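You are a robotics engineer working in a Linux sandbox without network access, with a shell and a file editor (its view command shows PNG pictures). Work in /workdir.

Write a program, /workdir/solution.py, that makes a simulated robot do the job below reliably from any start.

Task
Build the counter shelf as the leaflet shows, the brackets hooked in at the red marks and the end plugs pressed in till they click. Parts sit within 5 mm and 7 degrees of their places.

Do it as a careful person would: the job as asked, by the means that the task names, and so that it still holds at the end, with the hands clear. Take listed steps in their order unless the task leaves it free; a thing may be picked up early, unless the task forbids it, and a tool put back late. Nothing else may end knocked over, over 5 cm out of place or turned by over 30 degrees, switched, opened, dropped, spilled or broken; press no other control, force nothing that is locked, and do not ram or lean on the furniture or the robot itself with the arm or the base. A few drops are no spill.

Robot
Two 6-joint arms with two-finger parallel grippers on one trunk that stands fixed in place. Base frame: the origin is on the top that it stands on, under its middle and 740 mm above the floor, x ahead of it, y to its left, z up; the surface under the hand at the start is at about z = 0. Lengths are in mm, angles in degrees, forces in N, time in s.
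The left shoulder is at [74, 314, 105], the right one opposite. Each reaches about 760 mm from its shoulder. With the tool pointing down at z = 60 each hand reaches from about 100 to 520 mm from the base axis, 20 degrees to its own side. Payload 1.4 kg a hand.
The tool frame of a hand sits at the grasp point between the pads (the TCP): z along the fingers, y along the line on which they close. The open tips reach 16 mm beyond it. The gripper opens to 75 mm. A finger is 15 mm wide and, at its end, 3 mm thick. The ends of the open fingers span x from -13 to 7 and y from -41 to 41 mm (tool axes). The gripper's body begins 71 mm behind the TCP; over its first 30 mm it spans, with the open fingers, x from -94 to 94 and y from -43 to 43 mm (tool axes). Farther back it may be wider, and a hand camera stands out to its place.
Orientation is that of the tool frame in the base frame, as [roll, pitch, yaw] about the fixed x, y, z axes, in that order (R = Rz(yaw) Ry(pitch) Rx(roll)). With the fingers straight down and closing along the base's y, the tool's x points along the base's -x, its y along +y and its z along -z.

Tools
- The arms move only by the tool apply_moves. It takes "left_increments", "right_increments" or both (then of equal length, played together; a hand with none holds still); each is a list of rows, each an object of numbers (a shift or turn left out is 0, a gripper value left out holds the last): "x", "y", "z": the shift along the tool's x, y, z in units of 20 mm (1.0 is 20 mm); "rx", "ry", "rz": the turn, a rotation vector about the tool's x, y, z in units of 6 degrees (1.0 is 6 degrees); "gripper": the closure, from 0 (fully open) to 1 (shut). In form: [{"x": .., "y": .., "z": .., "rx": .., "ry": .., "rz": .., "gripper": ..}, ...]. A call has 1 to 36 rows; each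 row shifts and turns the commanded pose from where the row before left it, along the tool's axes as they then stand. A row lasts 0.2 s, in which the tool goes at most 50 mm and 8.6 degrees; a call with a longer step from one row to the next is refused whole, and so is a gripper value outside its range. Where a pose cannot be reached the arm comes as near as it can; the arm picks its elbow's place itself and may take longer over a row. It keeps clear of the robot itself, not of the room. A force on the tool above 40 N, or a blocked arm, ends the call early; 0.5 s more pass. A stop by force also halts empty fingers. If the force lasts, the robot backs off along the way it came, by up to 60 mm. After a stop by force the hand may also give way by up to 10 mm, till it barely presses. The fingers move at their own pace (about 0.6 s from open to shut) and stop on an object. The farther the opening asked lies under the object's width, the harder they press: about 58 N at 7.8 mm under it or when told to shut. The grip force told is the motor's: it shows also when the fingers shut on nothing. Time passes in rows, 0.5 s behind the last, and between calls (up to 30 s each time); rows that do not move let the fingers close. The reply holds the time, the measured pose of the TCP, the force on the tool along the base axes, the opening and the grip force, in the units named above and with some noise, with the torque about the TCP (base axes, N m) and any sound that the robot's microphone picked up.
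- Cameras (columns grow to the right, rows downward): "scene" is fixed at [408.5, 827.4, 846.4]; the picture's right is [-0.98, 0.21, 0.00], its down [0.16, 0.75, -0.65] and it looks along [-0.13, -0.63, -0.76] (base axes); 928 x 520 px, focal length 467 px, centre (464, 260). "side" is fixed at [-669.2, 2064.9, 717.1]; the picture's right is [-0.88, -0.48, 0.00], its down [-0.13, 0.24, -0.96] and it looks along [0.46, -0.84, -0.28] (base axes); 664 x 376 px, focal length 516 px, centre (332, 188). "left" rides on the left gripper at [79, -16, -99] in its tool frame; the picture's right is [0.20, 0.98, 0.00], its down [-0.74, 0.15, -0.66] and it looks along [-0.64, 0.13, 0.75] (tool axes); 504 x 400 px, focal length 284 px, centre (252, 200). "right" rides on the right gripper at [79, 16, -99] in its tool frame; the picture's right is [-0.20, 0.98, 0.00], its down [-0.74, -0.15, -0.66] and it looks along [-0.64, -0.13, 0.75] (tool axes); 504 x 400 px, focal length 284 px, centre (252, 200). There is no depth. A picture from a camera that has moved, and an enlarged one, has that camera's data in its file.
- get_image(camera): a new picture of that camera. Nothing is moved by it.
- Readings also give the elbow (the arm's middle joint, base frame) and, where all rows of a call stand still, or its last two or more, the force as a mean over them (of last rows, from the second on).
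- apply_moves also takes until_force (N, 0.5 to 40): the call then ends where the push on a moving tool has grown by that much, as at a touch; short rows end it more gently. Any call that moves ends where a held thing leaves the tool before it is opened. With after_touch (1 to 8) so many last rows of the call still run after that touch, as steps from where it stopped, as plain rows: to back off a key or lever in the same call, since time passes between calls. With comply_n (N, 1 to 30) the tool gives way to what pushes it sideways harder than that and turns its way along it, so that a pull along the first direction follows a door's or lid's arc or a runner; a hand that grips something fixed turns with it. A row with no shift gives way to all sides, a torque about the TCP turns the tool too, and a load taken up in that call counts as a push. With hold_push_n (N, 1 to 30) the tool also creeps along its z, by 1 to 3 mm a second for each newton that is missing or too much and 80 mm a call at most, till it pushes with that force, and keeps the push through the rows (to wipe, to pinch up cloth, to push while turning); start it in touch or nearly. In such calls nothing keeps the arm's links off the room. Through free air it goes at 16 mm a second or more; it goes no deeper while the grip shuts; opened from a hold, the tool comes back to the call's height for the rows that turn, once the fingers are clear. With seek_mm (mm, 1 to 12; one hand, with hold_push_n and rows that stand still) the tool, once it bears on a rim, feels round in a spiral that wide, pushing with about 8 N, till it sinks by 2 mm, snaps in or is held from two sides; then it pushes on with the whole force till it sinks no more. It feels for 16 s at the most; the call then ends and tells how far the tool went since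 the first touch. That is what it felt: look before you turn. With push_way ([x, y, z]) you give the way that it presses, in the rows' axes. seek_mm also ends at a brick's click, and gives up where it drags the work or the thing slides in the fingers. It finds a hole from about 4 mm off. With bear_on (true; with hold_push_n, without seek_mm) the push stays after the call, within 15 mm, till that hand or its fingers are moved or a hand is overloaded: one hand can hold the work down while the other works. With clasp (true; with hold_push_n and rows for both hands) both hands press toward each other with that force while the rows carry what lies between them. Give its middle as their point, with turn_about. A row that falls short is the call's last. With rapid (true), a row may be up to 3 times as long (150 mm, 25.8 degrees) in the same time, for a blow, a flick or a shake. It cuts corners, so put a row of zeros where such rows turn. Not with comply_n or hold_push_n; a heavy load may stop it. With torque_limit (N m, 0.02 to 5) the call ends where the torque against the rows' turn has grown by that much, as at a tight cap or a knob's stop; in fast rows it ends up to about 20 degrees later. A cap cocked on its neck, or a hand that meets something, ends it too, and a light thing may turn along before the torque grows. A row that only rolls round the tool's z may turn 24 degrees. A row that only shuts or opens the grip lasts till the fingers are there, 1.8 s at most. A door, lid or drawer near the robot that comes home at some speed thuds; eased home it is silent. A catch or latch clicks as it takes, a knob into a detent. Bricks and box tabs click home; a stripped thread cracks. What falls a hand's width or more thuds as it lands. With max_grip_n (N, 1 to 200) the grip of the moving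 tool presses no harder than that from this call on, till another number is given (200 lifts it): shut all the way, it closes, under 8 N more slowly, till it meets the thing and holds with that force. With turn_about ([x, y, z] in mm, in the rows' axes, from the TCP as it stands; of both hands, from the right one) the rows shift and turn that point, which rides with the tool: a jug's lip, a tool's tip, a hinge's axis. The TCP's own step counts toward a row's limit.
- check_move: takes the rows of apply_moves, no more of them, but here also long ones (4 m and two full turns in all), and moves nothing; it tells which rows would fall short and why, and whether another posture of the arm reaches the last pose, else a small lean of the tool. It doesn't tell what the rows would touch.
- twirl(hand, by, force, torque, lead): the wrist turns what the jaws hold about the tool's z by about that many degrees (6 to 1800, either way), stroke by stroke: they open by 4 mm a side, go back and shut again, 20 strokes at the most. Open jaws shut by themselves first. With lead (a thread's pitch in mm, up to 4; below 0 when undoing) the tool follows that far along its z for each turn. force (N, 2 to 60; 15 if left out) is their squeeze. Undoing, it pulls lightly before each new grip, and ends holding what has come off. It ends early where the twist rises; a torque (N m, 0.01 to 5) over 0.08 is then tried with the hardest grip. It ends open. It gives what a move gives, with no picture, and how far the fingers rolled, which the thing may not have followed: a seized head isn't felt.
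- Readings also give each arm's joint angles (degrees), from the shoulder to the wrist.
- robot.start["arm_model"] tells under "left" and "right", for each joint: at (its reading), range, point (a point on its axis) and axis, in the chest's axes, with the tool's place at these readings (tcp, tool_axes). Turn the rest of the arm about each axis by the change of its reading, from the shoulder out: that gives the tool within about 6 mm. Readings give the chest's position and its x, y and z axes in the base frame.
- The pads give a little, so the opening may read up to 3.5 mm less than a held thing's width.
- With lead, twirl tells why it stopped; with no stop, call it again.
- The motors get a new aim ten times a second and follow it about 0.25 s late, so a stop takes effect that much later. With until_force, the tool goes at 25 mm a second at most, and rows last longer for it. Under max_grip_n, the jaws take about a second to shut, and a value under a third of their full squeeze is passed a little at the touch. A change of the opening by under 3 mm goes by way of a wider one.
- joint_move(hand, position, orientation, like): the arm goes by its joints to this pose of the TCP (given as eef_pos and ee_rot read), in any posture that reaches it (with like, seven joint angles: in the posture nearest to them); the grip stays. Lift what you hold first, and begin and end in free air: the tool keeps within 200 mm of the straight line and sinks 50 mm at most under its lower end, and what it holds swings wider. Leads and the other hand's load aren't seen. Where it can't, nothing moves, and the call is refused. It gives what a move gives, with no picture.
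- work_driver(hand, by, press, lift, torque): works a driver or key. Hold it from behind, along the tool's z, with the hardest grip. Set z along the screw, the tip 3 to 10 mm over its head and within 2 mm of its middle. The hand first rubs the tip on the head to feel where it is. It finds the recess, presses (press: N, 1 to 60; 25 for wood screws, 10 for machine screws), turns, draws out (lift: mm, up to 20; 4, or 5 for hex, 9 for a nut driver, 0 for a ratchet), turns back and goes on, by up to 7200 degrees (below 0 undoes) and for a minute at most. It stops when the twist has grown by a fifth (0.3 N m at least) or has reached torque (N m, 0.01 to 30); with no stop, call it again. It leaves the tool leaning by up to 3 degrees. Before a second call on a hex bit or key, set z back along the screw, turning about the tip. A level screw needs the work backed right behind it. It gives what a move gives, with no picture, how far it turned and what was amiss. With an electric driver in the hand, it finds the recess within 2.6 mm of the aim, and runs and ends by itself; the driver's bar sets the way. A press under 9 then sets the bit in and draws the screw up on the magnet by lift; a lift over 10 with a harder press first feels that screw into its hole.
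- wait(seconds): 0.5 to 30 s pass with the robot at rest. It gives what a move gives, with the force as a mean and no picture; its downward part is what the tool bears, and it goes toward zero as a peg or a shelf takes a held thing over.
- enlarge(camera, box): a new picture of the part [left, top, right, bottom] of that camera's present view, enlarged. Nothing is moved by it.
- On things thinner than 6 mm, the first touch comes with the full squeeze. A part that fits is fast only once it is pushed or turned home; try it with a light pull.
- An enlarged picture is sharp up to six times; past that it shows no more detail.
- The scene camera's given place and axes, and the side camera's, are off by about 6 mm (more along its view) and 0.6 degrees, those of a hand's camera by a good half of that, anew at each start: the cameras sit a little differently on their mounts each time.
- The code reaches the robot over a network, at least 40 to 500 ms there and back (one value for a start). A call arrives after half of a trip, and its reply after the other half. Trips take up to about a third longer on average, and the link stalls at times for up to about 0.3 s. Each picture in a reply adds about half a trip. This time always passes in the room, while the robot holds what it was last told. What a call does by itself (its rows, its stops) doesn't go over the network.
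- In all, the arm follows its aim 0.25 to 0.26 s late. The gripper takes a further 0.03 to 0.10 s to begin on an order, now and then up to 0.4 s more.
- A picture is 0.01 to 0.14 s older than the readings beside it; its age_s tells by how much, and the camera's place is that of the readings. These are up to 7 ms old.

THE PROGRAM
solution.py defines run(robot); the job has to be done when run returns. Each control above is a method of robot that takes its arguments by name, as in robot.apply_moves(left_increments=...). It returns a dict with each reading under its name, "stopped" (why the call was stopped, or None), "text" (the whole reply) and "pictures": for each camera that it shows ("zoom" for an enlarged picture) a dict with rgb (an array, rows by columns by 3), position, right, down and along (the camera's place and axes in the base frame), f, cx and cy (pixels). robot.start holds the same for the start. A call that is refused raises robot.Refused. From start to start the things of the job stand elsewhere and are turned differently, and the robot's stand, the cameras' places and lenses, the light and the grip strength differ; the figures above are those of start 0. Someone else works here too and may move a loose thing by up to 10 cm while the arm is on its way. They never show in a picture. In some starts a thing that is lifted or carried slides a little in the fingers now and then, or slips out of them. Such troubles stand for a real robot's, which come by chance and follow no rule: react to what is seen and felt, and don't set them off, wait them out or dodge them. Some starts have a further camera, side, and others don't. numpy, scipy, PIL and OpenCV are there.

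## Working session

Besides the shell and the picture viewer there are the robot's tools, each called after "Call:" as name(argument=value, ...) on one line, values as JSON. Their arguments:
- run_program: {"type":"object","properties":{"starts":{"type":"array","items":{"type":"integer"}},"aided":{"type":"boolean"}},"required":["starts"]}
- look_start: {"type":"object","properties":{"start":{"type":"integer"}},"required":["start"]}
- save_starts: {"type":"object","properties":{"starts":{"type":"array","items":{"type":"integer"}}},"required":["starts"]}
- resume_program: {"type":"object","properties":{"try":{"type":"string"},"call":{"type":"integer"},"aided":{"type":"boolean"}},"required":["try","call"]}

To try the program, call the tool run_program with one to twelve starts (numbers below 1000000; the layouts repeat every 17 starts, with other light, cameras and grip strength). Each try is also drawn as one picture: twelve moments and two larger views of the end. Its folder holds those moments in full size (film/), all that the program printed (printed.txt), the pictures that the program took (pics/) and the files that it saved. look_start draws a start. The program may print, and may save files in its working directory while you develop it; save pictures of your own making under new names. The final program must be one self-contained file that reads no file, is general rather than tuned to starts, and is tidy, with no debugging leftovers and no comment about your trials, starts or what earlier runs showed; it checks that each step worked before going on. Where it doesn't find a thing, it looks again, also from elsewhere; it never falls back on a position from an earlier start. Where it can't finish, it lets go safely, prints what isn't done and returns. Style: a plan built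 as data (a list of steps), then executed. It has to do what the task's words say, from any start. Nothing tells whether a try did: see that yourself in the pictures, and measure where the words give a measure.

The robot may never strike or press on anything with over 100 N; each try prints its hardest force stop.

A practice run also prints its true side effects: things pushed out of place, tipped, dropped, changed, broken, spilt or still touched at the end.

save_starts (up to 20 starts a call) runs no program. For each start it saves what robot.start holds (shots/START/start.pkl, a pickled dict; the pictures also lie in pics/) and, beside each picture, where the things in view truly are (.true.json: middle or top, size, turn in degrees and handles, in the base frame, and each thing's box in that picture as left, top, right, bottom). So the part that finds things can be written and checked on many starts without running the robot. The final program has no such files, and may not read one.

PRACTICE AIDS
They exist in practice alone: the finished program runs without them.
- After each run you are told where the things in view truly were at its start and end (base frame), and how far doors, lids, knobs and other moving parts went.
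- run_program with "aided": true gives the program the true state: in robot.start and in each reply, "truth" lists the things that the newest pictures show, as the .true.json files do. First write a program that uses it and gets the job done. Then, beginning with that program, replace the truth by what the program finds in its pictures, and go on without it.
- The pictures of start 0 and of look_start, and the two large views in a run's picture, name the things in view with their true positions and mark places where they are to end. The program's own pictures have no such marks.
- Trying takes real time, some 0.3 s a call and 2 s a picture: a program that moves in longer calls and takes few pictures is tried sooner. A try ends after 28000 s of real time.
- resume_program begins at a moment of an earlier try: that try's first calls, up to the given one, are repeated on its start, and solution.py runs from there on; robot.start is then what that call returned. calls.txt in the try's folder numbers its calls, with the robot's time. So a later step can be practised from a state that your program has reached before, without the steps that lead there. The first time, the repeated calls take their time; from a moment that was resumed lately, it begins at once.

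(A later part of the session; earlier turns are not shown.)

```bash
cd /workdir; wc -l src/*.py; cat dev/build.py; cat dev/h.py
```

```text
   118 src/a_math.py
   109 src/b_shapes.py
   122 src/c_parts.py
   457 src/d_vision.py
   187 src/e_arm.py
   344 src/f_motion.py
   247 src/g_world.py
   580 src/g_xsurvey.py
   354 src/h_grasps.py
   365 src/i_skills.py
   158 src/j_plinth.py
   175 src/k_plan.py
  3216 total
import glob
def text(): return ''.join(open(f).read().rstrip('\n')+'\n\n\n' for f in sorted(glob.glob('/workdir/src/[a-y]_*.py'))).rstrip('\n')+'\n'
if __name__=='__main__': open('/workdir/dev/prog.py','w').write(text())
# dev harness: builds prog from src, logs to log.txt, saves overlays and checkpoints
import os
os.environ['OMP_NUM_THREADS']='1'
import sys,json,pickle,time,glob,traceback,types
prog=types.ModuleType('prog');sys.modules['prog']=prog
for _f in sorted(glob.glob('/workdir/src/[a-y]_*.py')): exec(compile(open(_f).read(),_f,'exec'),prog.__dict__)
globals().update({k:v for k,v in prog.__dict__.items() if not k.startswith('__')})
cv2.setNumThreads(1)
_l=open('/workdir/dev/lib.py').read();exec(_l[_l.index('np.set_print'):])
START=int(os.getcwd().split('start')[-1]) if 'start' in os.getcwd() else 0
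LOG=open('log.txt','a',buffering=1);TXT=open('text.txt','a',buffering=1);TRU=open('truth.txt','a',buffering=1);ST=dict(calls=0,clock=0,pic=0,cpu=time.process_time())
def fmt(w):
    if isinstance(w,(float,np.floating)): return f'{w:.2f}'
    if isinstance(w,np.ndarray): return '['+' '.join(f'{v:.1f}' for v in w.ravel())+']'
    return str(w)
def note(*w): print(f"{ST['clock']:5.0f} c{ST['calls']}",*map(fmt,w),file=LOG)
prog.note=note;Body.strayed=False
class Proxy:
    def __init__(s,r): s.r=r;s.start=r.start;s.Refused=r.Refused;s.last=r.start
    def __getattr__(s,n):
        def f(**k):
            if ST['clock']>ST.get('cap',2300): raise TimeoutError('cap')
            ST['calls']+=1;r=getattr(s.r,n)(**k);ST['clock']=r.get('clock',ST['clock']);s.last=r
            print(ST['calls'],n,r['text'].replace('\n',' | '),file=TXT)
            if 'out of reach' in r['text'] or (n=='check_move' and 'short' in r['text'] and not globals().get('re')): note('REACH',n,[l[:200] for l in r['text'].split('\n') if 'reach' in l or 'short' in l])
            if 'truth' in r: print(ST['calls'],json.dumps([(t['name'],t.get('centre'),t.get('yaw'),t.get('tilt')) for t in r['truth']]),file=TRU)
            if r.get('stopped'): note('STOPPED',n,r['stopped'])
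            for ln in r['text'].split('\n'):
                if any(w in ln.lower() for w in('click','thud','sound','crack')): note('SOUND',ln[:150])
            return r
        return f
_fit=Belief.fit;SEEN=[]
def fit(self,view,bodies,*a,**k):
    o=_fit(self,view,bodies,*a,**k);SEEN.extend(o);return o
Belief.fit=fit
def overlay(view,outl,tag=''):
    ST['pic']+=1;im=draw(view,outl);os.makedirs('o',exist_ok=True)
    cv2.imwrite(f"o/{ST['pic']:03}r.jpg",view.rgb[:,:,::-1].astype(np.uint8),[1,96]);pickle.dump(dict(f=view.f,c=view.centre,C=view.camera.pose,b=[(o.body.name,o.body.pose) for o in outl]),open(f"o/{ST['pic']:03}.pkl",'wb'))
    cv2.putText(im,f"{ST['pic']} {view.camera.name} {tag}",(4,14),0,.5,(255,255,0),1);cv2.imwrite(f"o/{ST['pic']:03}.jpg",im[:,:,::-1],[1,90])
_dig=World.digest
def digest(self,eye,view,wanted=(),*a,**k):
    SEEN.clear();t=time.process_time();seen=_dig(self,eye,view,wanted,*a,**k);overlay(view,SEEN)
    note(f"  pic{ST['pic']}",view.camera.name,f'{time.process_time()-t:.1f}s',' '.join(f"{'*' if o.body in wanted else ''}{o.body.name[:3]}{support([o]):.1f}" for o in SEEN),*['MISS '+b.name for b in wanted if b not in seen])
    return seen
World.digest=digest
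_play=World.play;REC=[]
def play(self,aims,**k):
    try: _play(self,aims,**k)
    finally:
        for a,x in aims.items():
            REC.append((ST['calls'],a.name,a.held and a.held.name,bool(k.get('rapid')),x[-1],a.motors,a.force,a.held and a.held.local))
            note('    mv',a.name[0],len(x),'lag',a.motors-x[-1],'F',a.force)
World.play=play
NAMED={**{('S',k):v for k,v in SHAPES.items()},**{('F',k):v for k,v in FINGERS.items()},('P',0):PALM};IDS={id(v):k for k,v in NAMED.items()}
def save(name,*state):
    class P(pickle.Pickler):
        def persistent_id(s,o): return ('R',0) if isinstance(o,Proxy) else IDS.get(id(o))
    P(open(f'ck_{name}.pkl','wb')).dump((dict(ST),state));note('CHECKPOINT',name,'cpu',time.process_time()-ST['cpu'])
def restore(path,robot):
    class U(pickle.Unpickler):
        def persistent_load(s,k): return robot if k==('R',0) else NAMED[k]
    st,state=U(open(path,'rb')).load();st.pop('cpu');ST.update(st);return state
_step=prog.do_step
def do_step(W,step,built):
    save(PLAN.index(step),W,built);return _step(W,step,built)
prog.do_step=do_step
_rec=prog.recover
def recover(W,*a,**k):
    e=sys.exc_info()[1]
    if e: note('   why',type(e).__name__,[getattr(x,'name','') for x in e.args],[f.name for f in traceback.extract_tb(e.__traceback__)][1:])
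    return _rec(W,*a,**k)
prog.recover=recover
def compare(W):
    tb=truth_bodies(json.load(open(f'/workdir/shots/truth{START%17}.json')));out=[]
    for b in W.things:
        o=min([t for t in tb if t.name==b.name] or [b],key=lambda t:norm(t.middle-b.middle))
        out.append(f"{b.name[:3]}{norm(o.middle-b.middle):.0f}/{min(norm(rotvec(inv(o.pose@turn(z=a))@b.pose)) for a in (PARTS[b.name].turns if b.name in PARTS else (0,))):.0f}")
    note('COMPARE',*out)
_comp=Survey.complete
def complete(S,*a,**k):
    t=time.process_time();first=not S.world.things;r=_comp(S,*a,**k);note('SURVEY rounds',S.round+1,'missing',S.missing(),'cpu',time.process_time()-t)
    if first: compare(S.world)
    return r
Survey.complete=complete
def resume(robot,path):
    W,built=restore(path,robot)
    try: all(do_step(W,s,built) for s in PLAN if s.name not in built)
    finally: recover(W,clear=PARTS)
def main(robot): prog.run(robot)
def run(robot):
    try: main(Proxy(robot))
    except Exception: note(traceback.format_exc())
    import resource
    pickle.dump(REC,open('rec.pkl','wb'));note('END cpu',time.process_time()-ST['cpu'],'MB',resource.getrusage(0).ru_maxrss//1024)
```

```bash
cd /workdir; cat src/f_motion.py
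```

```text
class Failed(Exception):
    """A step didn't work."""


class Barred(Failed):
    """The robot can't make a move."""


class Lost(Exception):
    """A thing isn't where it was."""


class Arm:
    """One arm: where it is, where it may go, and the calls that move it."""

    def __init__(self, world, name, side):
        self.world, self.name, self.side = world, name, side
        self.shoulder = shift(60, 300 * side, 105.1)
        self.base = Body("base", None, self.shoulder @ shift(1.3, -1.3, -1.2) @ turn(y=-0.96))
        self.links = [Body("link", Shape([rod_piece(*r[1:]) for r in rods(side) if r[0] == k]), parent=self.base) for k in range(5)]
        self.linkage = Linkage(self.base, self.links)
        self.hand = Body(name + " hand", PALM, parent=self.linkage)
        self.fingers = [Body("finger", FINGERS[s], parent=self.hand) for s in (-1, 1)]
        self.wrist = Body("link", Shape([rod_piece(*r[1:]) for r in rods(side) if r[0] == 6]), parent=self.hand)
        self.balls = {}
        for link, a, b, radius in rods(side)[1:]:
            centres = np.linspace(a, b, 2 + int(norm(np.subtract(a, b)) / (0.8 * radius)))
            self.balls.setdefault(link, []).extend([*c, radius] for c in centres)
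        self.balls = {link: grouped(np.array(balls, float)) for link, balls in self.balls.items()}
        self.held, self.rough, self.shut, self.adrift = None, False, False, False
        self.motors, self.command, self.bias, self.carrying = None, None, np.zeros(6), np.zeros(3)
        self.rest = np.array([30 * side, -35, 90, 60, 0, 0.0])
        self.tremor = np.array([side, 1, -1, 1, side, side])
        start, belief = world.robot.start, world.belief
        self.read(start)
        picture = start["pictures"][name]
        self.camera = Body(name, None, inv(self.shoulder @ self.reading) @ camera_pose(picture), self.hand)
        self.lens = Lens(picture, self.camera)
        belief.loosen(self.base, (3.5, 2, 2, 0.25, 0.3, 0.25))
        belief.loosen(self.linkage, (0.3, 0.3, 0.3, 0.5, 1.3, 1.6))
        belief.loosen(self.hand, (0.7, 0.25))
        belief.loosen(self.camera, (3.8, 0.35))
        shared = np.zeros(len(belief.cov))
        shared[belief.own(self.base)][[0, 2]], shared[belief.own(self.linkage)][3] = (13, -2.5), 3.5
        belief.cov += np.outer(shared, shared)

    def read(self, reply):
        self.reading = inv(self.shoulder) @ shift(*reply[self.name + "_eef_pos"]) @ turn(*reply[self.name + "_ee_rot"])
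        told, exact = reply[self.name + "_joint angles"], joints(self.reading)
        told = np.array([-self.side * told[0], told[1], told[3], told[4], self.side * (told[5] - 90), -self.side * told[6]])
        self.motors = exact if abs(exact - told).max() < 0.3 else told
        self.gap, self.force = reply[self.name + "_finger_gap"], np.array(reply[self.name + "_ft_force"])
        if self.command is None:
            self.command = self.reading
        lag = ((self.motors - self.commanded) / friction(self.motors)).clip(-1, 1)
        self.linkage.angles = self.motors + FLEX * gravity(link_frames(self.motors)[0]) + BACKLASH * lag
        self.linkage.displace(self.linkage.errors, 0)
        for finger, s in zip(self.fingers, (-1, 1)):
            finger.local = shift(y=s * self.gap / 2)

    def stirred(self, before):
        """After a move from a posture: what was known of the hand's own small error fades."""
        keep = np.exp(-self.sweep(self.motors, before) / 250) * 0.93
        self.hand.local = blend(np.eye(4), self.hand.local, keep)
        self.world.belief.loosen(self.hand, np.sqrt(1 - keep ** 2) * np.array([0.7, 0.25]), keep=keep)
        if self.held:
            self.world.belief.loosen(self.held, (0.4, 0.05, 0.4, 0.1, 0.5, 0.1), self.hand.pose)

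    @property
    def q(self):
        return self.linkage.angles + self.linkage.errors

    @property
    def commanded(self):
        """The motor angles that the robot was last told."""
        q = joints(self.command)
        return q if np.isfinite(q).all() else self.motors

    @property
    def bodies(self):
        return [self.hand, self.wrist, *self.fingers, *self.links]

    @property
    def other(self):
        return self.world.arms[self.world.arms[0] is self]

    def hand_at(self, T, gap):
        """The hand's bodies as they would stand at a pose."""
        places = [T, T] + [T @ shift(y=s * min(gap, 75) / 2) for s in (-1, 1)]
        return [Body(b.name, b.shape, place) for b, place in zip(self.bodies, places)]

    def ghost(self, q, gap=None):
        """The arm's bodies as they would stand in a posture."""
        frames = self.base.pose @ link_frames(q)[0]
        return self.hand_at(frames[6], self.gap if gap is None else gap) + [Body(b.name, b.shape, T) for b, T in zip(self.links, frames)]

    def posture(self, T):
        return joints(inv(self.base.pose) @ T)

    def leeway(self, q):
        return leeway(q - self.linkage.errors)

    def hand_balls(self, gap):
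        fingers = [moved(shift(y=s * min(gap, 75) / 2), shell(FINGERS[s]))[0] for s in (-1, 1)]
        return np.vstack([self.balls[6], shell(PALM), *fingers])

    def room(self, q, blockers, gap=None, load=None, enough=25.0, hand=True):
        """How far the arm, with a load (groups of balls in the tool frame), stays from the solids and from itself."""
        frames = self.base.pose @ link_frames(q)
        hand = self.hand_balls(self.gap if gap is None else gap) if hand else self.balls[6]
        hand = hand if load is None else np.vstack([hand, load])
        rooms = [clearance(hand, frames[:, 6], blockers, enough)]
        rooms += [clearance(self.balls[k], frames[:, k], blockers, enough) for k in range(1, 5)]
        rooms += [(clearance(balls, np.linalg.solve(frames[:, k], frames[:, 6]), self.links[k].shape.planes) - 5) * enough / 13
                  for k, balls in enumerate((hand, hand, load)) if balls is not None]
        rooms.append(clearance(hand, frames[:, 6], FEET.planes) * enough / 13)
        return np.min(rooms, 0)

    def apart(self, q, ghost, gap, enough=40.0):
        """How far the arm stays from the other arm's ghost; links count as bulkier than they are, as the robot wants."""
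        frames = self.base.pose @ link_frames(q)
        balls = self.hand_balls(gap)
        rooms = [clearance(balls, frames[:, 6], solids(ghost[:4]), enough), clearance(balls, frames[:, 6], solids(ghost[4:]), enough + 22) - 22]
        return np.min(rooms + [clearance(self.balls[k], frames[:, k], solids(ghost), enough + 22) - 22 for k in range(1, 5)], 0)

    def empty(self):
        """Whether the fingers have shut on nothing."""
        return self.gap < 5

    def load(self):
        return moved(self.held.local, shell(self.held.shape))[0] if self.held else None

    def sweep(self, a, b):
        """About how far (mm) the fastest point of the arm goes between postures."""
        return norm((b - a) * (8, 8, 6, 4.5, 3.5, 3.5 if self.held else 2))

    def height(self, q, load):
        """The lowest point of the hand and its load."""
        balls = np.vstack([self.hand_balls(self.gap)] + ([] if load is None else [load])).reshape(-1, 4)
        T = self.base.pose @ tool_pose(q)
        return (T[:, 2, :3] @ balls[:, :3].T - balls[:, 3]).min(1) + T[:, 2, 3]

    def way_out(self, start, margin):
        """Postures that lead out of a tight place by the roomiest small steps."""
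        blockers, load, path = self.world.blockers(self), self.load(), [start]
        for _ in range(30):
            steps = RANDOM.standard_normal((80, 6)) * (1, 1, 1.3, 1.8, 2.2, 3) + 1.5 * (path[-1] - path[-2:][0])
            q = path[-1] + 12 * steps / self.sweep(steps, 0)[:, None]
            room = self.room(q, blockers, None, load, margin + 3) - 99 * ~(leeway(joints(tool_pose(q - self.linkage.errors))) > 1)
            k = (room + 0.1 * self.sweep(q, start) + 0.15 * self.height(q, load)).argmax()
            if room[k] < 0:
                break
            path.append(q[k])
            if room[k] > margin:
                break
        return path

    def route(self, goal, margin):
        """Postures from the present one to the goal."""
        path = self.connect(self.q, goal, margin, 200)
        for _ in range(2):
            if not path:
                head, tail = (self.way_out(q, margin) for q in (self.q, goal))
                path = self.connect(head[-1], tail[-1], margin, 500)
                path = path and head[:-1] + path + tail[-2::-1]
        if not path:
            raise Failed(f"no free way for the {self.name} arm")
        return path

    def connect(self, start, goal, margin, attempts, high=100):
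        """Postures from one to another, joined by free straight stretches that keep high; or None."""
        blockers, load = self.world.blockers(self), self.load()
        ends, lows = self.room([start, goal], blockers, None, load, margin + 3), self.height([start, goal], load)

        def free(a, b):
            q = np.linspace(a, b, 2 + int(self.sweep(a, b) / 12))[1:]
            gone = np.column_stack([self.sweep(q, start), self.sweep(q, goal)])
            bad = self.room(q, blockers, None, load, margin + 3) < np.minimum(margin, (ends + 0.1 * gone).min(1) - 1.5)
            bad |= self.height(q, load) < np.minimum(high, (lows + 0.15 * gone).min(1) - 12)
            bad |= np.isnan(joints(tool_pose(q - self.linkage.errors))[:, 1])
            return q[:np.append(bad, True).argmax()], len(q)

        def joined(a, b):
            q, count = free(a, b)
            return len(q) == count

        if joined(start, goal):
            return [start, goal]
        trees = [[[start]], [[goal]]]
        for attempt in range(attempts):
            target = start + RANDOM.random() * (goal - start) + (0, -15, -10, 0, 0, 0)
            target = target + RANDOM.standard_normal(6) * (15 + attempt / 10)
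            if attempt % 3 == 2:
                tree = trees[1 - attempt % 2]
                target = tree[RANDOM.integers(len(tree))][-1] + RANDOM.standard_normal(6) * (5, 5, 6, 9, 9, 12)
            target = np.clip(target, LOW + 4 + self.linkage.errors, HIGH - 4 + self.linkage.errors)
            found = []
            for tree in (trees if attempt % 2 else trees[::-1]):
                branch = tree[self.sweep(np.array([b[-1] for b in tree]), target).argmin()]
                q, count = free(branch[-1], target)
                if not len(q):
                    break
                tree += [branch + [p] for p in q[::-1][::10]][::-1]
                found.append(len(q) == count)
                target = q[-1]
            if found[1:] == [True]:
                break
        else:
            return None
        path = trees[0][-1] + trees[1][-1][-2::-1]
        for _ in range(14):
            i, j = sorted(RANDOM.integers(len(path) - 1, size=2))
            a, b = (path[k] + RANDOM.random() * (path[k + 1] - path[k]) for k in (i, j))
            if i < j and joined(a, b):
                path = path[:i + 1] + [a, b] + path[j + 1:]
        return path

    def led(self, aims):
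        """The aims, with each joint led by as much as it will trail."""
        lead, result = self.commanded - self.motors, []
        limits = np.linspace(friction(aims[0]), friction(aims[-1]), len(aims))
        for q, step, limit in zip(aims, np.diff(aims, axis=0, prepend=aims[:1]), limits):
            lead = (lead + 2 * step).clip(-limit, limit)
            result.append(q + lead)
        return np.array(result)

    def paced(self, path, mm=35.0, degrees=7.0):
        """The aims for a path, easing in and out, and slow where it is tight."""
        counts = [2 + int(self.sweep(a, b) / 6) for a, b in zip(path, path[1:])]
        postures, aims = (np.vstack(list(map(np.linspace, q, q[1:], counts))) for q in (path, [self.aim(q) for q in path]))
        q = self.led(aims)
        T = tool_pose(q)
        turned = norm(rotvec(T[1:, :3, :3] @ T[:-1, :3, :3].transpose(0, 2, 1)))
        steps = np.max([norm(np.diff(T[:, :3, 3], axis=0)) / mm, turned / degrees, abs(np.diff(q, axis=0)).max(1) / 11], 0)
        steps *= np.interp(self.room(postures[1:], self.world.blockers(self), load=self.load()), (6, 20), (3.5, 1))
        done = np.r_[0, np.cumsum(steps + 1e-9)]
        pace = np.ones(int(np.ceil(done[-1] + 2.2)))
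        pace[[1, -2]], pace[[0, -1]] = 0.65, 0.25
        return np.column_stack([np.interp(np.cumsum(pace) / pace.sum() * done[-1], done, column) for column in q.T])

    def aim(self, q, push=0):
        """The motor angles to command for a posture, bearing the load and pushing at its middle, else at the TCP."""
        frames = link_frames(q)[0]
        point = apply(frames[6] @ self.held.local, self.held.centre) if self.held else frames[6, :3, 3]
        bearing = torques(frames, point, (0, 0, PARTS[self.held.name].weight if self.held else 0))
        pushing = torques(frames, point, np.broadcast_to(push, 3))
        return q - self.linkage.errors - (FLEX + DROOP) * gravity(frames) + GIVE * bearing + (GIVE + FLEX) * pushing

    def rows(self, aims):
        """The rows that command these motor angles, one after the other."""
        rows = []
        for T in tool_pose(np.clip(aims, LOW - 0.8, HIGH + 0.8)):
            step, self.command = inv(self.command) @ T, T
            rows.append(dict(zip(("x", "y", "z", "rx", "ry", "rz"), np.r_[step[:3, 3] / 20, rotvec(step) / 6].tolist())))
        return rows

    def stand_off(self, T):
        """A pose near T, and in a straight line from it, that leaves room for a coarse move."""
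        lengths, ways = np.array([5, 10, 16, 24, 32, 44, 58, 74]), unit(grid(*[(0, -1, 1)] * 3))
        ways = np.vstack([ways, -T[:3, 2]])
        q = self.posture(np.array([[shift(*way * length) @ T for way in ways] for length in lengths]))
        within = self.leeway(q) > 1.5
        room = np.full(within.shape, -99.0)
        room[within] = self.room(q[within], self.world.blockers(self), load=self.load())
        score = np.where(np.minimum.accumulate(room) > room[0, 0] - 0.5, np.minimum(room, 21), -99) - 0.06 * lengths[:, None]
        length, way = np.unravel_index(score.argmax(), score.shape)
        return self.base.pose @ tool_pose(q[length, way]) if score.max() > max(room[0, 0], 0) + 1.5 else T

    def go(self, goal):
        """Moves to a posture by a free way. It may end some millimetres off."""
        if self.room(self.q, self.world.blockers(self), load=self.load())[0] < 14:
            with contextlib.suppress(Barred):
                self.glide(self.stand_off(self.hand.pose), pace=4, strength=1.6, fade=4)
        for margin in (22, 30, 40):
            with contextlib.suppress(*[Barred] * (margin < 40)):
                self.world.play({self: self.paced(self.route(goal, margin))})
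                break
        self.bias *= 0.4
        if self.adrift:
            self.realign()

    def within_range(self, q):
        """The posture nearest to q that the joints allow; the other joints keep the tool's place."""
        over = q - np.clip(q, LOW + self.linkage.errors, HIGH + self.linkage.errors)
        if not abs(over).max() < 8:
            raise Barred(f"out of the {self.name} arm's reach")
        if over.any():
            frames = link_frames(q)[0]
            J = np.linalg.solve(screws(frames[6]), joint_screws(frames)) * np.repeat((1, 1.5), 3)[:, None]
            q = q - over + np.linalg.lstsq(J * (over == 0), J @ over, rcond=None)[0]
        return q

    def line(self, T, push=0, pace=3.0, strength=2.6, fade=10, tremor=1.0):
        """The aims for a straight move that ends with a push. A fading tremor keeps the joints from sticking."""
        start = self.hand.pose
        way = difference(start, T)
        count = int(max(norm(way[:3]), 3 * norm(way[3:])) / pace) + 1
        q = self.posture(np.array([blend(start, T, (k + 1) / count) for k in range(count)]) @ inv(self.hand.local))
        q = np.array([self.within_range(p) for p in q])
        aims, limit = np.array([self.aim(p, self.carrying) for p in q]), friction(q[-1])
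        lead = (1 - 0.4 * tremor) * np.clip(q - self.q, -limit, limit)
        pushing = np.linspace(aims[-1], self.aim(q[-1], self.carrying + push), 5 if np.any(push) else 1)
        aims = np.vstack([aims + lead, pushing[1:], pushing[[-1] * (fade + 1)]])
        size = tremor * np.r_[np.full(len(aims) - fade - 1, min(2.0, strength)), np.linspace(strength, 0.9, fade), 0]
        return aims + self.bias + (size * (-1) ** np.arange(len(aims))[::-1])[:, None] * self.tremor * limit

    def glide(self, T, **options):
        """Moves straight to a pose, with less tremor where there is no room for it. Gives how far off it ends."""
        for tremor in (1.0, 0.6, 0.0):
            with contextlib.suppress(*[Barred] * (tremor > 0)):
                self.world.play({self: self.line(T, tremor=tremor, **options)}, rapid=True)
                return difference(self.hand.pose, T)

    def hover(self, T, **options):
        """Glides to a pose in free air, and aims the better from now on for how far off it ends."""
        miss = self.glide(T, **options)
        self.learn(T)
        return miss

    def learn(self, T, share=0.45):
        off = np.nan_to_num(self.posture(T @ inv(self.hand.local)) - self.q)
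        self.bias = np.clip(0.9 * self.bias + share * off, -2.5, 2.5)

    def set_gap(self, gap):
        if gap == 0 or self.shut or abs(self.gap - gap) > 2:
            self.shut = gap == 0
            if self.sweep(self.commanded, self.aim(self.q)) > 12:
                with contextlib.suppress(Barred):
                    self.world.play({self: self.aim(self.q)[None]}, rapid=True)
            self.world.call("apply_moves", **{self.name + "_increments": [{"gripper": 1 - min(gap, 75) / 75}]})

    def pinch_air(self):
        """Shuts the empty fingers, to press with them."""
        self.set_gap(0)
        self.shut = False

    def realign(self):
        """In free air, makes the robot's commanded pose and the one kept here the same again."""
        command = tool_pose(np.clip(self.aim(self.q), LOW + 1, HIGH - 1))
        T = self.shoulder @ command
        angles = Rotation.from_matrix(T[:3, :3]).as_euler("xyz", degrees=True)
        with contextlib.suppress(Barred):
            if not self.world.call("joint_move", hand=self.name, position=T[:3, 3].tolist(), orientation=angles.tolist())["stopped"]:
                self.command, self.adrift = command, False
```

```bash
cd /workdir; cat /tmp/t4.py; cat src/k_plan.py
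```

```text
exec(open('/workdir/dev/off.py').read());quiet()
W,built=ck('033_start132',2);st=PLAN[2];arm=W.arms[1]
for k in range(4):
    trip=choose(W,st,site(st,[built['plinth']]),built);leg=trip.legs[0];arm.gap=44
    T=trip.part.pose@leg.entry@shift(z=-34);g=arm.posture(arm.stand_off(T));t=time.process_time()
    print(arm.q.round(),g.round(),arm.room([arm.q,g],W.blockers(arm)),arm.leeway(g))
    try: print(len(arm.route(g,22)),time.process_time()-t)
    except Failed: print('fail',time.process_time()-t)
print(W.arms[0].q.round())
# ---------------------------------------------------------------------------
# The plan
# ---------------------------------------------------------------------------

def in_the_way(world, part):
    """Whether a long part lies so close to another loose one that it had better go first."""
    others = [b for b in world.things if b.name in ("bracket", "board", "rail") and b.name != part.name and not world.is_built(b)]
    return part.name in ("board", "rail") and bool(others) and clearance(shell(part.shape), part.pose, solids(others), 30.0)[0] < 26


def choose(world, step, place, built):
    """The best trip to a place for any of the loose parts."""
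    world.set_wall()
    parts = [b for b in world.find(step.kind) if b not in built.values()]
    parts = sorted([b for b in parts if world.holder(b)] or parts, key=lambda b: norm(b.middle - place[:3, 3]) - 1000 * in_the_way(world, b))
    best = Trip(np.inf, np.inf, parts[RANDOM.integers(len(parts))])
    for margin in (11, 5, 0):
        if best.cost > ASIDE - 2:
            world.set_guard(margin)
            for part in parts:
                if best.cost > 1:
                    trip = Journey(world, part, place).best()
                    note(part.middle, trip.cost, trip.taking, [leg.arm.name for leg in trip.legs])
                    best = min(best, trip._replace(cost=trip.cost - 1.5 * in_the_way(world, part)), key=lambda t: t.cost)
    return best


def fetch(world, trip):
    """Gets a part into the hand that is to fit it, and gives whether it lies there as planned.

    A part that is hard to take is first drawn into the open, and one that can't be brought to its place is set aside.
    """
    part = trip.part
    drawing = trip.taking > 1.9 + 0.25 * world.setbacks and Drags(world, part).best(trip.taking - 0.7)
    if drawing:
        drag(part, *drawing)
    if drawing or not trip.legs:
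        raise Lost(part)
    for leg in trip.legs:
        world.mishaps.append(leg)
        planned = take(leg, part)
        world.mishaps.pop()
        if not planned:
            return False
    if trip.place is None:
        set_aside(leg.arm)
        raise Lost(part)
    return True


def fit_part(world, step, built):
    """Brings a part to its place and puts it in, unless one sits there already."""
    supports = [built[name] for name in step.on]
    place = site(step, supports)
    for part in world.find(step.kind):
        if not world.holder(part) and is_seated(part, place):
            world.belief.attach(part, bearer(supports))
            built[step.name] = part
            return
    trip = choose(world, step, place, built)
    if not fetch(world, trip):
        return
    leg = trip.legs[-1]
    world.mishaps.append(leg)
    fitting = Fitting(leg.arm, step, supports, trip.place)
    fitting.run()
    built[step.name] = trip.part
    if step.kind == "plug" and not any(fitting.press() for _ in range(3)):
        print(f"The {step.name} is in, but no click was heard.")
    for arm in (leg.arm.other, leg.arm):
        park(arm)


# on: the steps whose parts bear this one; offset: its place from them; spots: what to watch, from its place
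Step = collections.namedtuple("Step", "name action kind on offset spots", defaults=[(), None, None])
FOOT, HOOKS, STEM = grid(0, 0, 56), grid(0, -5, -15), grid(0, 0, 5)
ENDS, PEGS = grid((-SOCKET_X, SOCKET_X), -10, 5), grid((-PEG_X, PEG_X), 0, 4)
PLAN = [
    Step("plinth", set_plinth, "plinth"),
    Step("left upright", fit_part, "upright", ["plinth"], (-SOCKET_X, SOCKET_Y, PLINTH_TOP), FOOT),
    Step("right upright", fit_part, "upright", ["plinth"], (SOCKET_X, SOCKET_Y, PLINTH_TOP), FOOT),
    Step("lower left bracket", fit_part, "bracket", ["left upright"], (0, -10, 102), HOOKS),
    Step("lower right bracket", fit_part, "bracket", ["right upright"], (0, -10, 102), HOOKS),
    Step("lower board", fit_part, "board", ["lower left bracket", "lower right bracket"], (0, -50, 0), ENDS),
    Step("lower rail", fit_part, "rail", ["lower board"], (0, HOLE_Y, BOARD), PEGS),
    Step("upper left bracket", fit_part, "bracket", ["left upright"], (0, -10, 230), HOOKS),
    Step("upper right bracket", fit_part, "bracket", ["right upright"], (0, -10, 230), HOOKS),
    Step("upper board", fit_part, "board", ["upper left bracket", "upper right bracket"], (0, -50, 0), ENDS),
    Step("upper rail", fit_part, "rail", ["upper board"], (0, HOLE_Y, BOARD), PEGS),
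    Step("left plug", fit_part, "plug", ["left upright"], (0, 0, 280), STEM),
    Step("right plug", fit_part, "plug", ["right upright"], (0, 0, 280), STEM),
]
ATTEMPTS, SETBACKS = 30, 14


def get_ready(world):
    """Lifts the hands clear, and finds how their cameras sit."""
    for arm in world.arms:
        world.play({arm: arm.paced([arm.q, arm.posture(shift(z=45) @ arm.hand.pose)])})
        found = world.find_fingers(arm)
        park(arm)
        arm.realign()
        if not found:
            world.find_fingers(arm)


def recover(world, lost=(), clear=()):
    """After a mishap: puts down held parts of the kinds to clear and takes free hands away. Gives the parts to seek."""
    lost = list(lost)

    def attempt(action, *arguments):
        try:
            action(*arguments)
        except Failed:
            pass
        except Lost as loss:
            lost.extend(loss.args)

    attempt(lambda: world.call("wait", seconds=0.5))
    for arm in world.arms:
        if arm.held and arm.held.name in clear:
            lost.append(arm.held)
            attempt(set_aside, arm)
    for arm in world.arms:
        if arm.shut and not arm.held:
            attempt(let_go, arm)
    lost = [b for b in world.things if b in lost and not world.holder(b) and not world.is_built(b)]
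    for arm in world.arms * 2:
        if not arm.held:
            attempt(park, arm)
    fixtures = [b for b in world.things if b.name in FIXTURES[:3] and b not in lost]
    for eye in (world, *world.arms):
        attempt(world.look, eye, fixtures)
    for part in lost:
        if part in world.things:
            world.remove(part)
    world.lost += lost
    return lost


def do_step(world, step, built):
    """Tries a step till it is done. Gives whether it is."""
    lost, world.setbacks, world.mishaps = [], 0, []
    for attempt in range(ATTEMPTS):
        note("=====", step.name, attempt)
        try:
            if lost or all(b in built.values() for b in world.find(step.kind)):
                Survey(world).complete()
                lost = []
                for arm in world.arms:
                    park(arm)
            if all(b in built.values() for b in world.find(step.kind)):
                world.setbacks += 3
                raise Failed(f"no {step.kind} is to be seen")
            step.action(world, step, built)
        except (Failed, Lost) as failure:
            note("FAILED", failure)
            world.setbacks += 1
            lost = recover(world, failure.args if isinstance(failure, Lost) else (), ("upright", "rail", "plug") * (world.setbacks % 4 == 0))
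        if step.name in built or world.setbacks >= SETBACKS:
            break
    return step.name in built


def run(robot):
    world, built = World(robot), {}
    try:
        get_ready(world)
        all(do_step(world, step, built) for step in PLAN)
    except Failed as failure:
        print("Stopped:", failure)
    finally:
        recover(world, clear=PARTS)
        undone = [step.name for step in PLAN if step.name not in built]
        print("Not done: " + ", ".join(undone) + "." if undone else "The shelf is built.")
```

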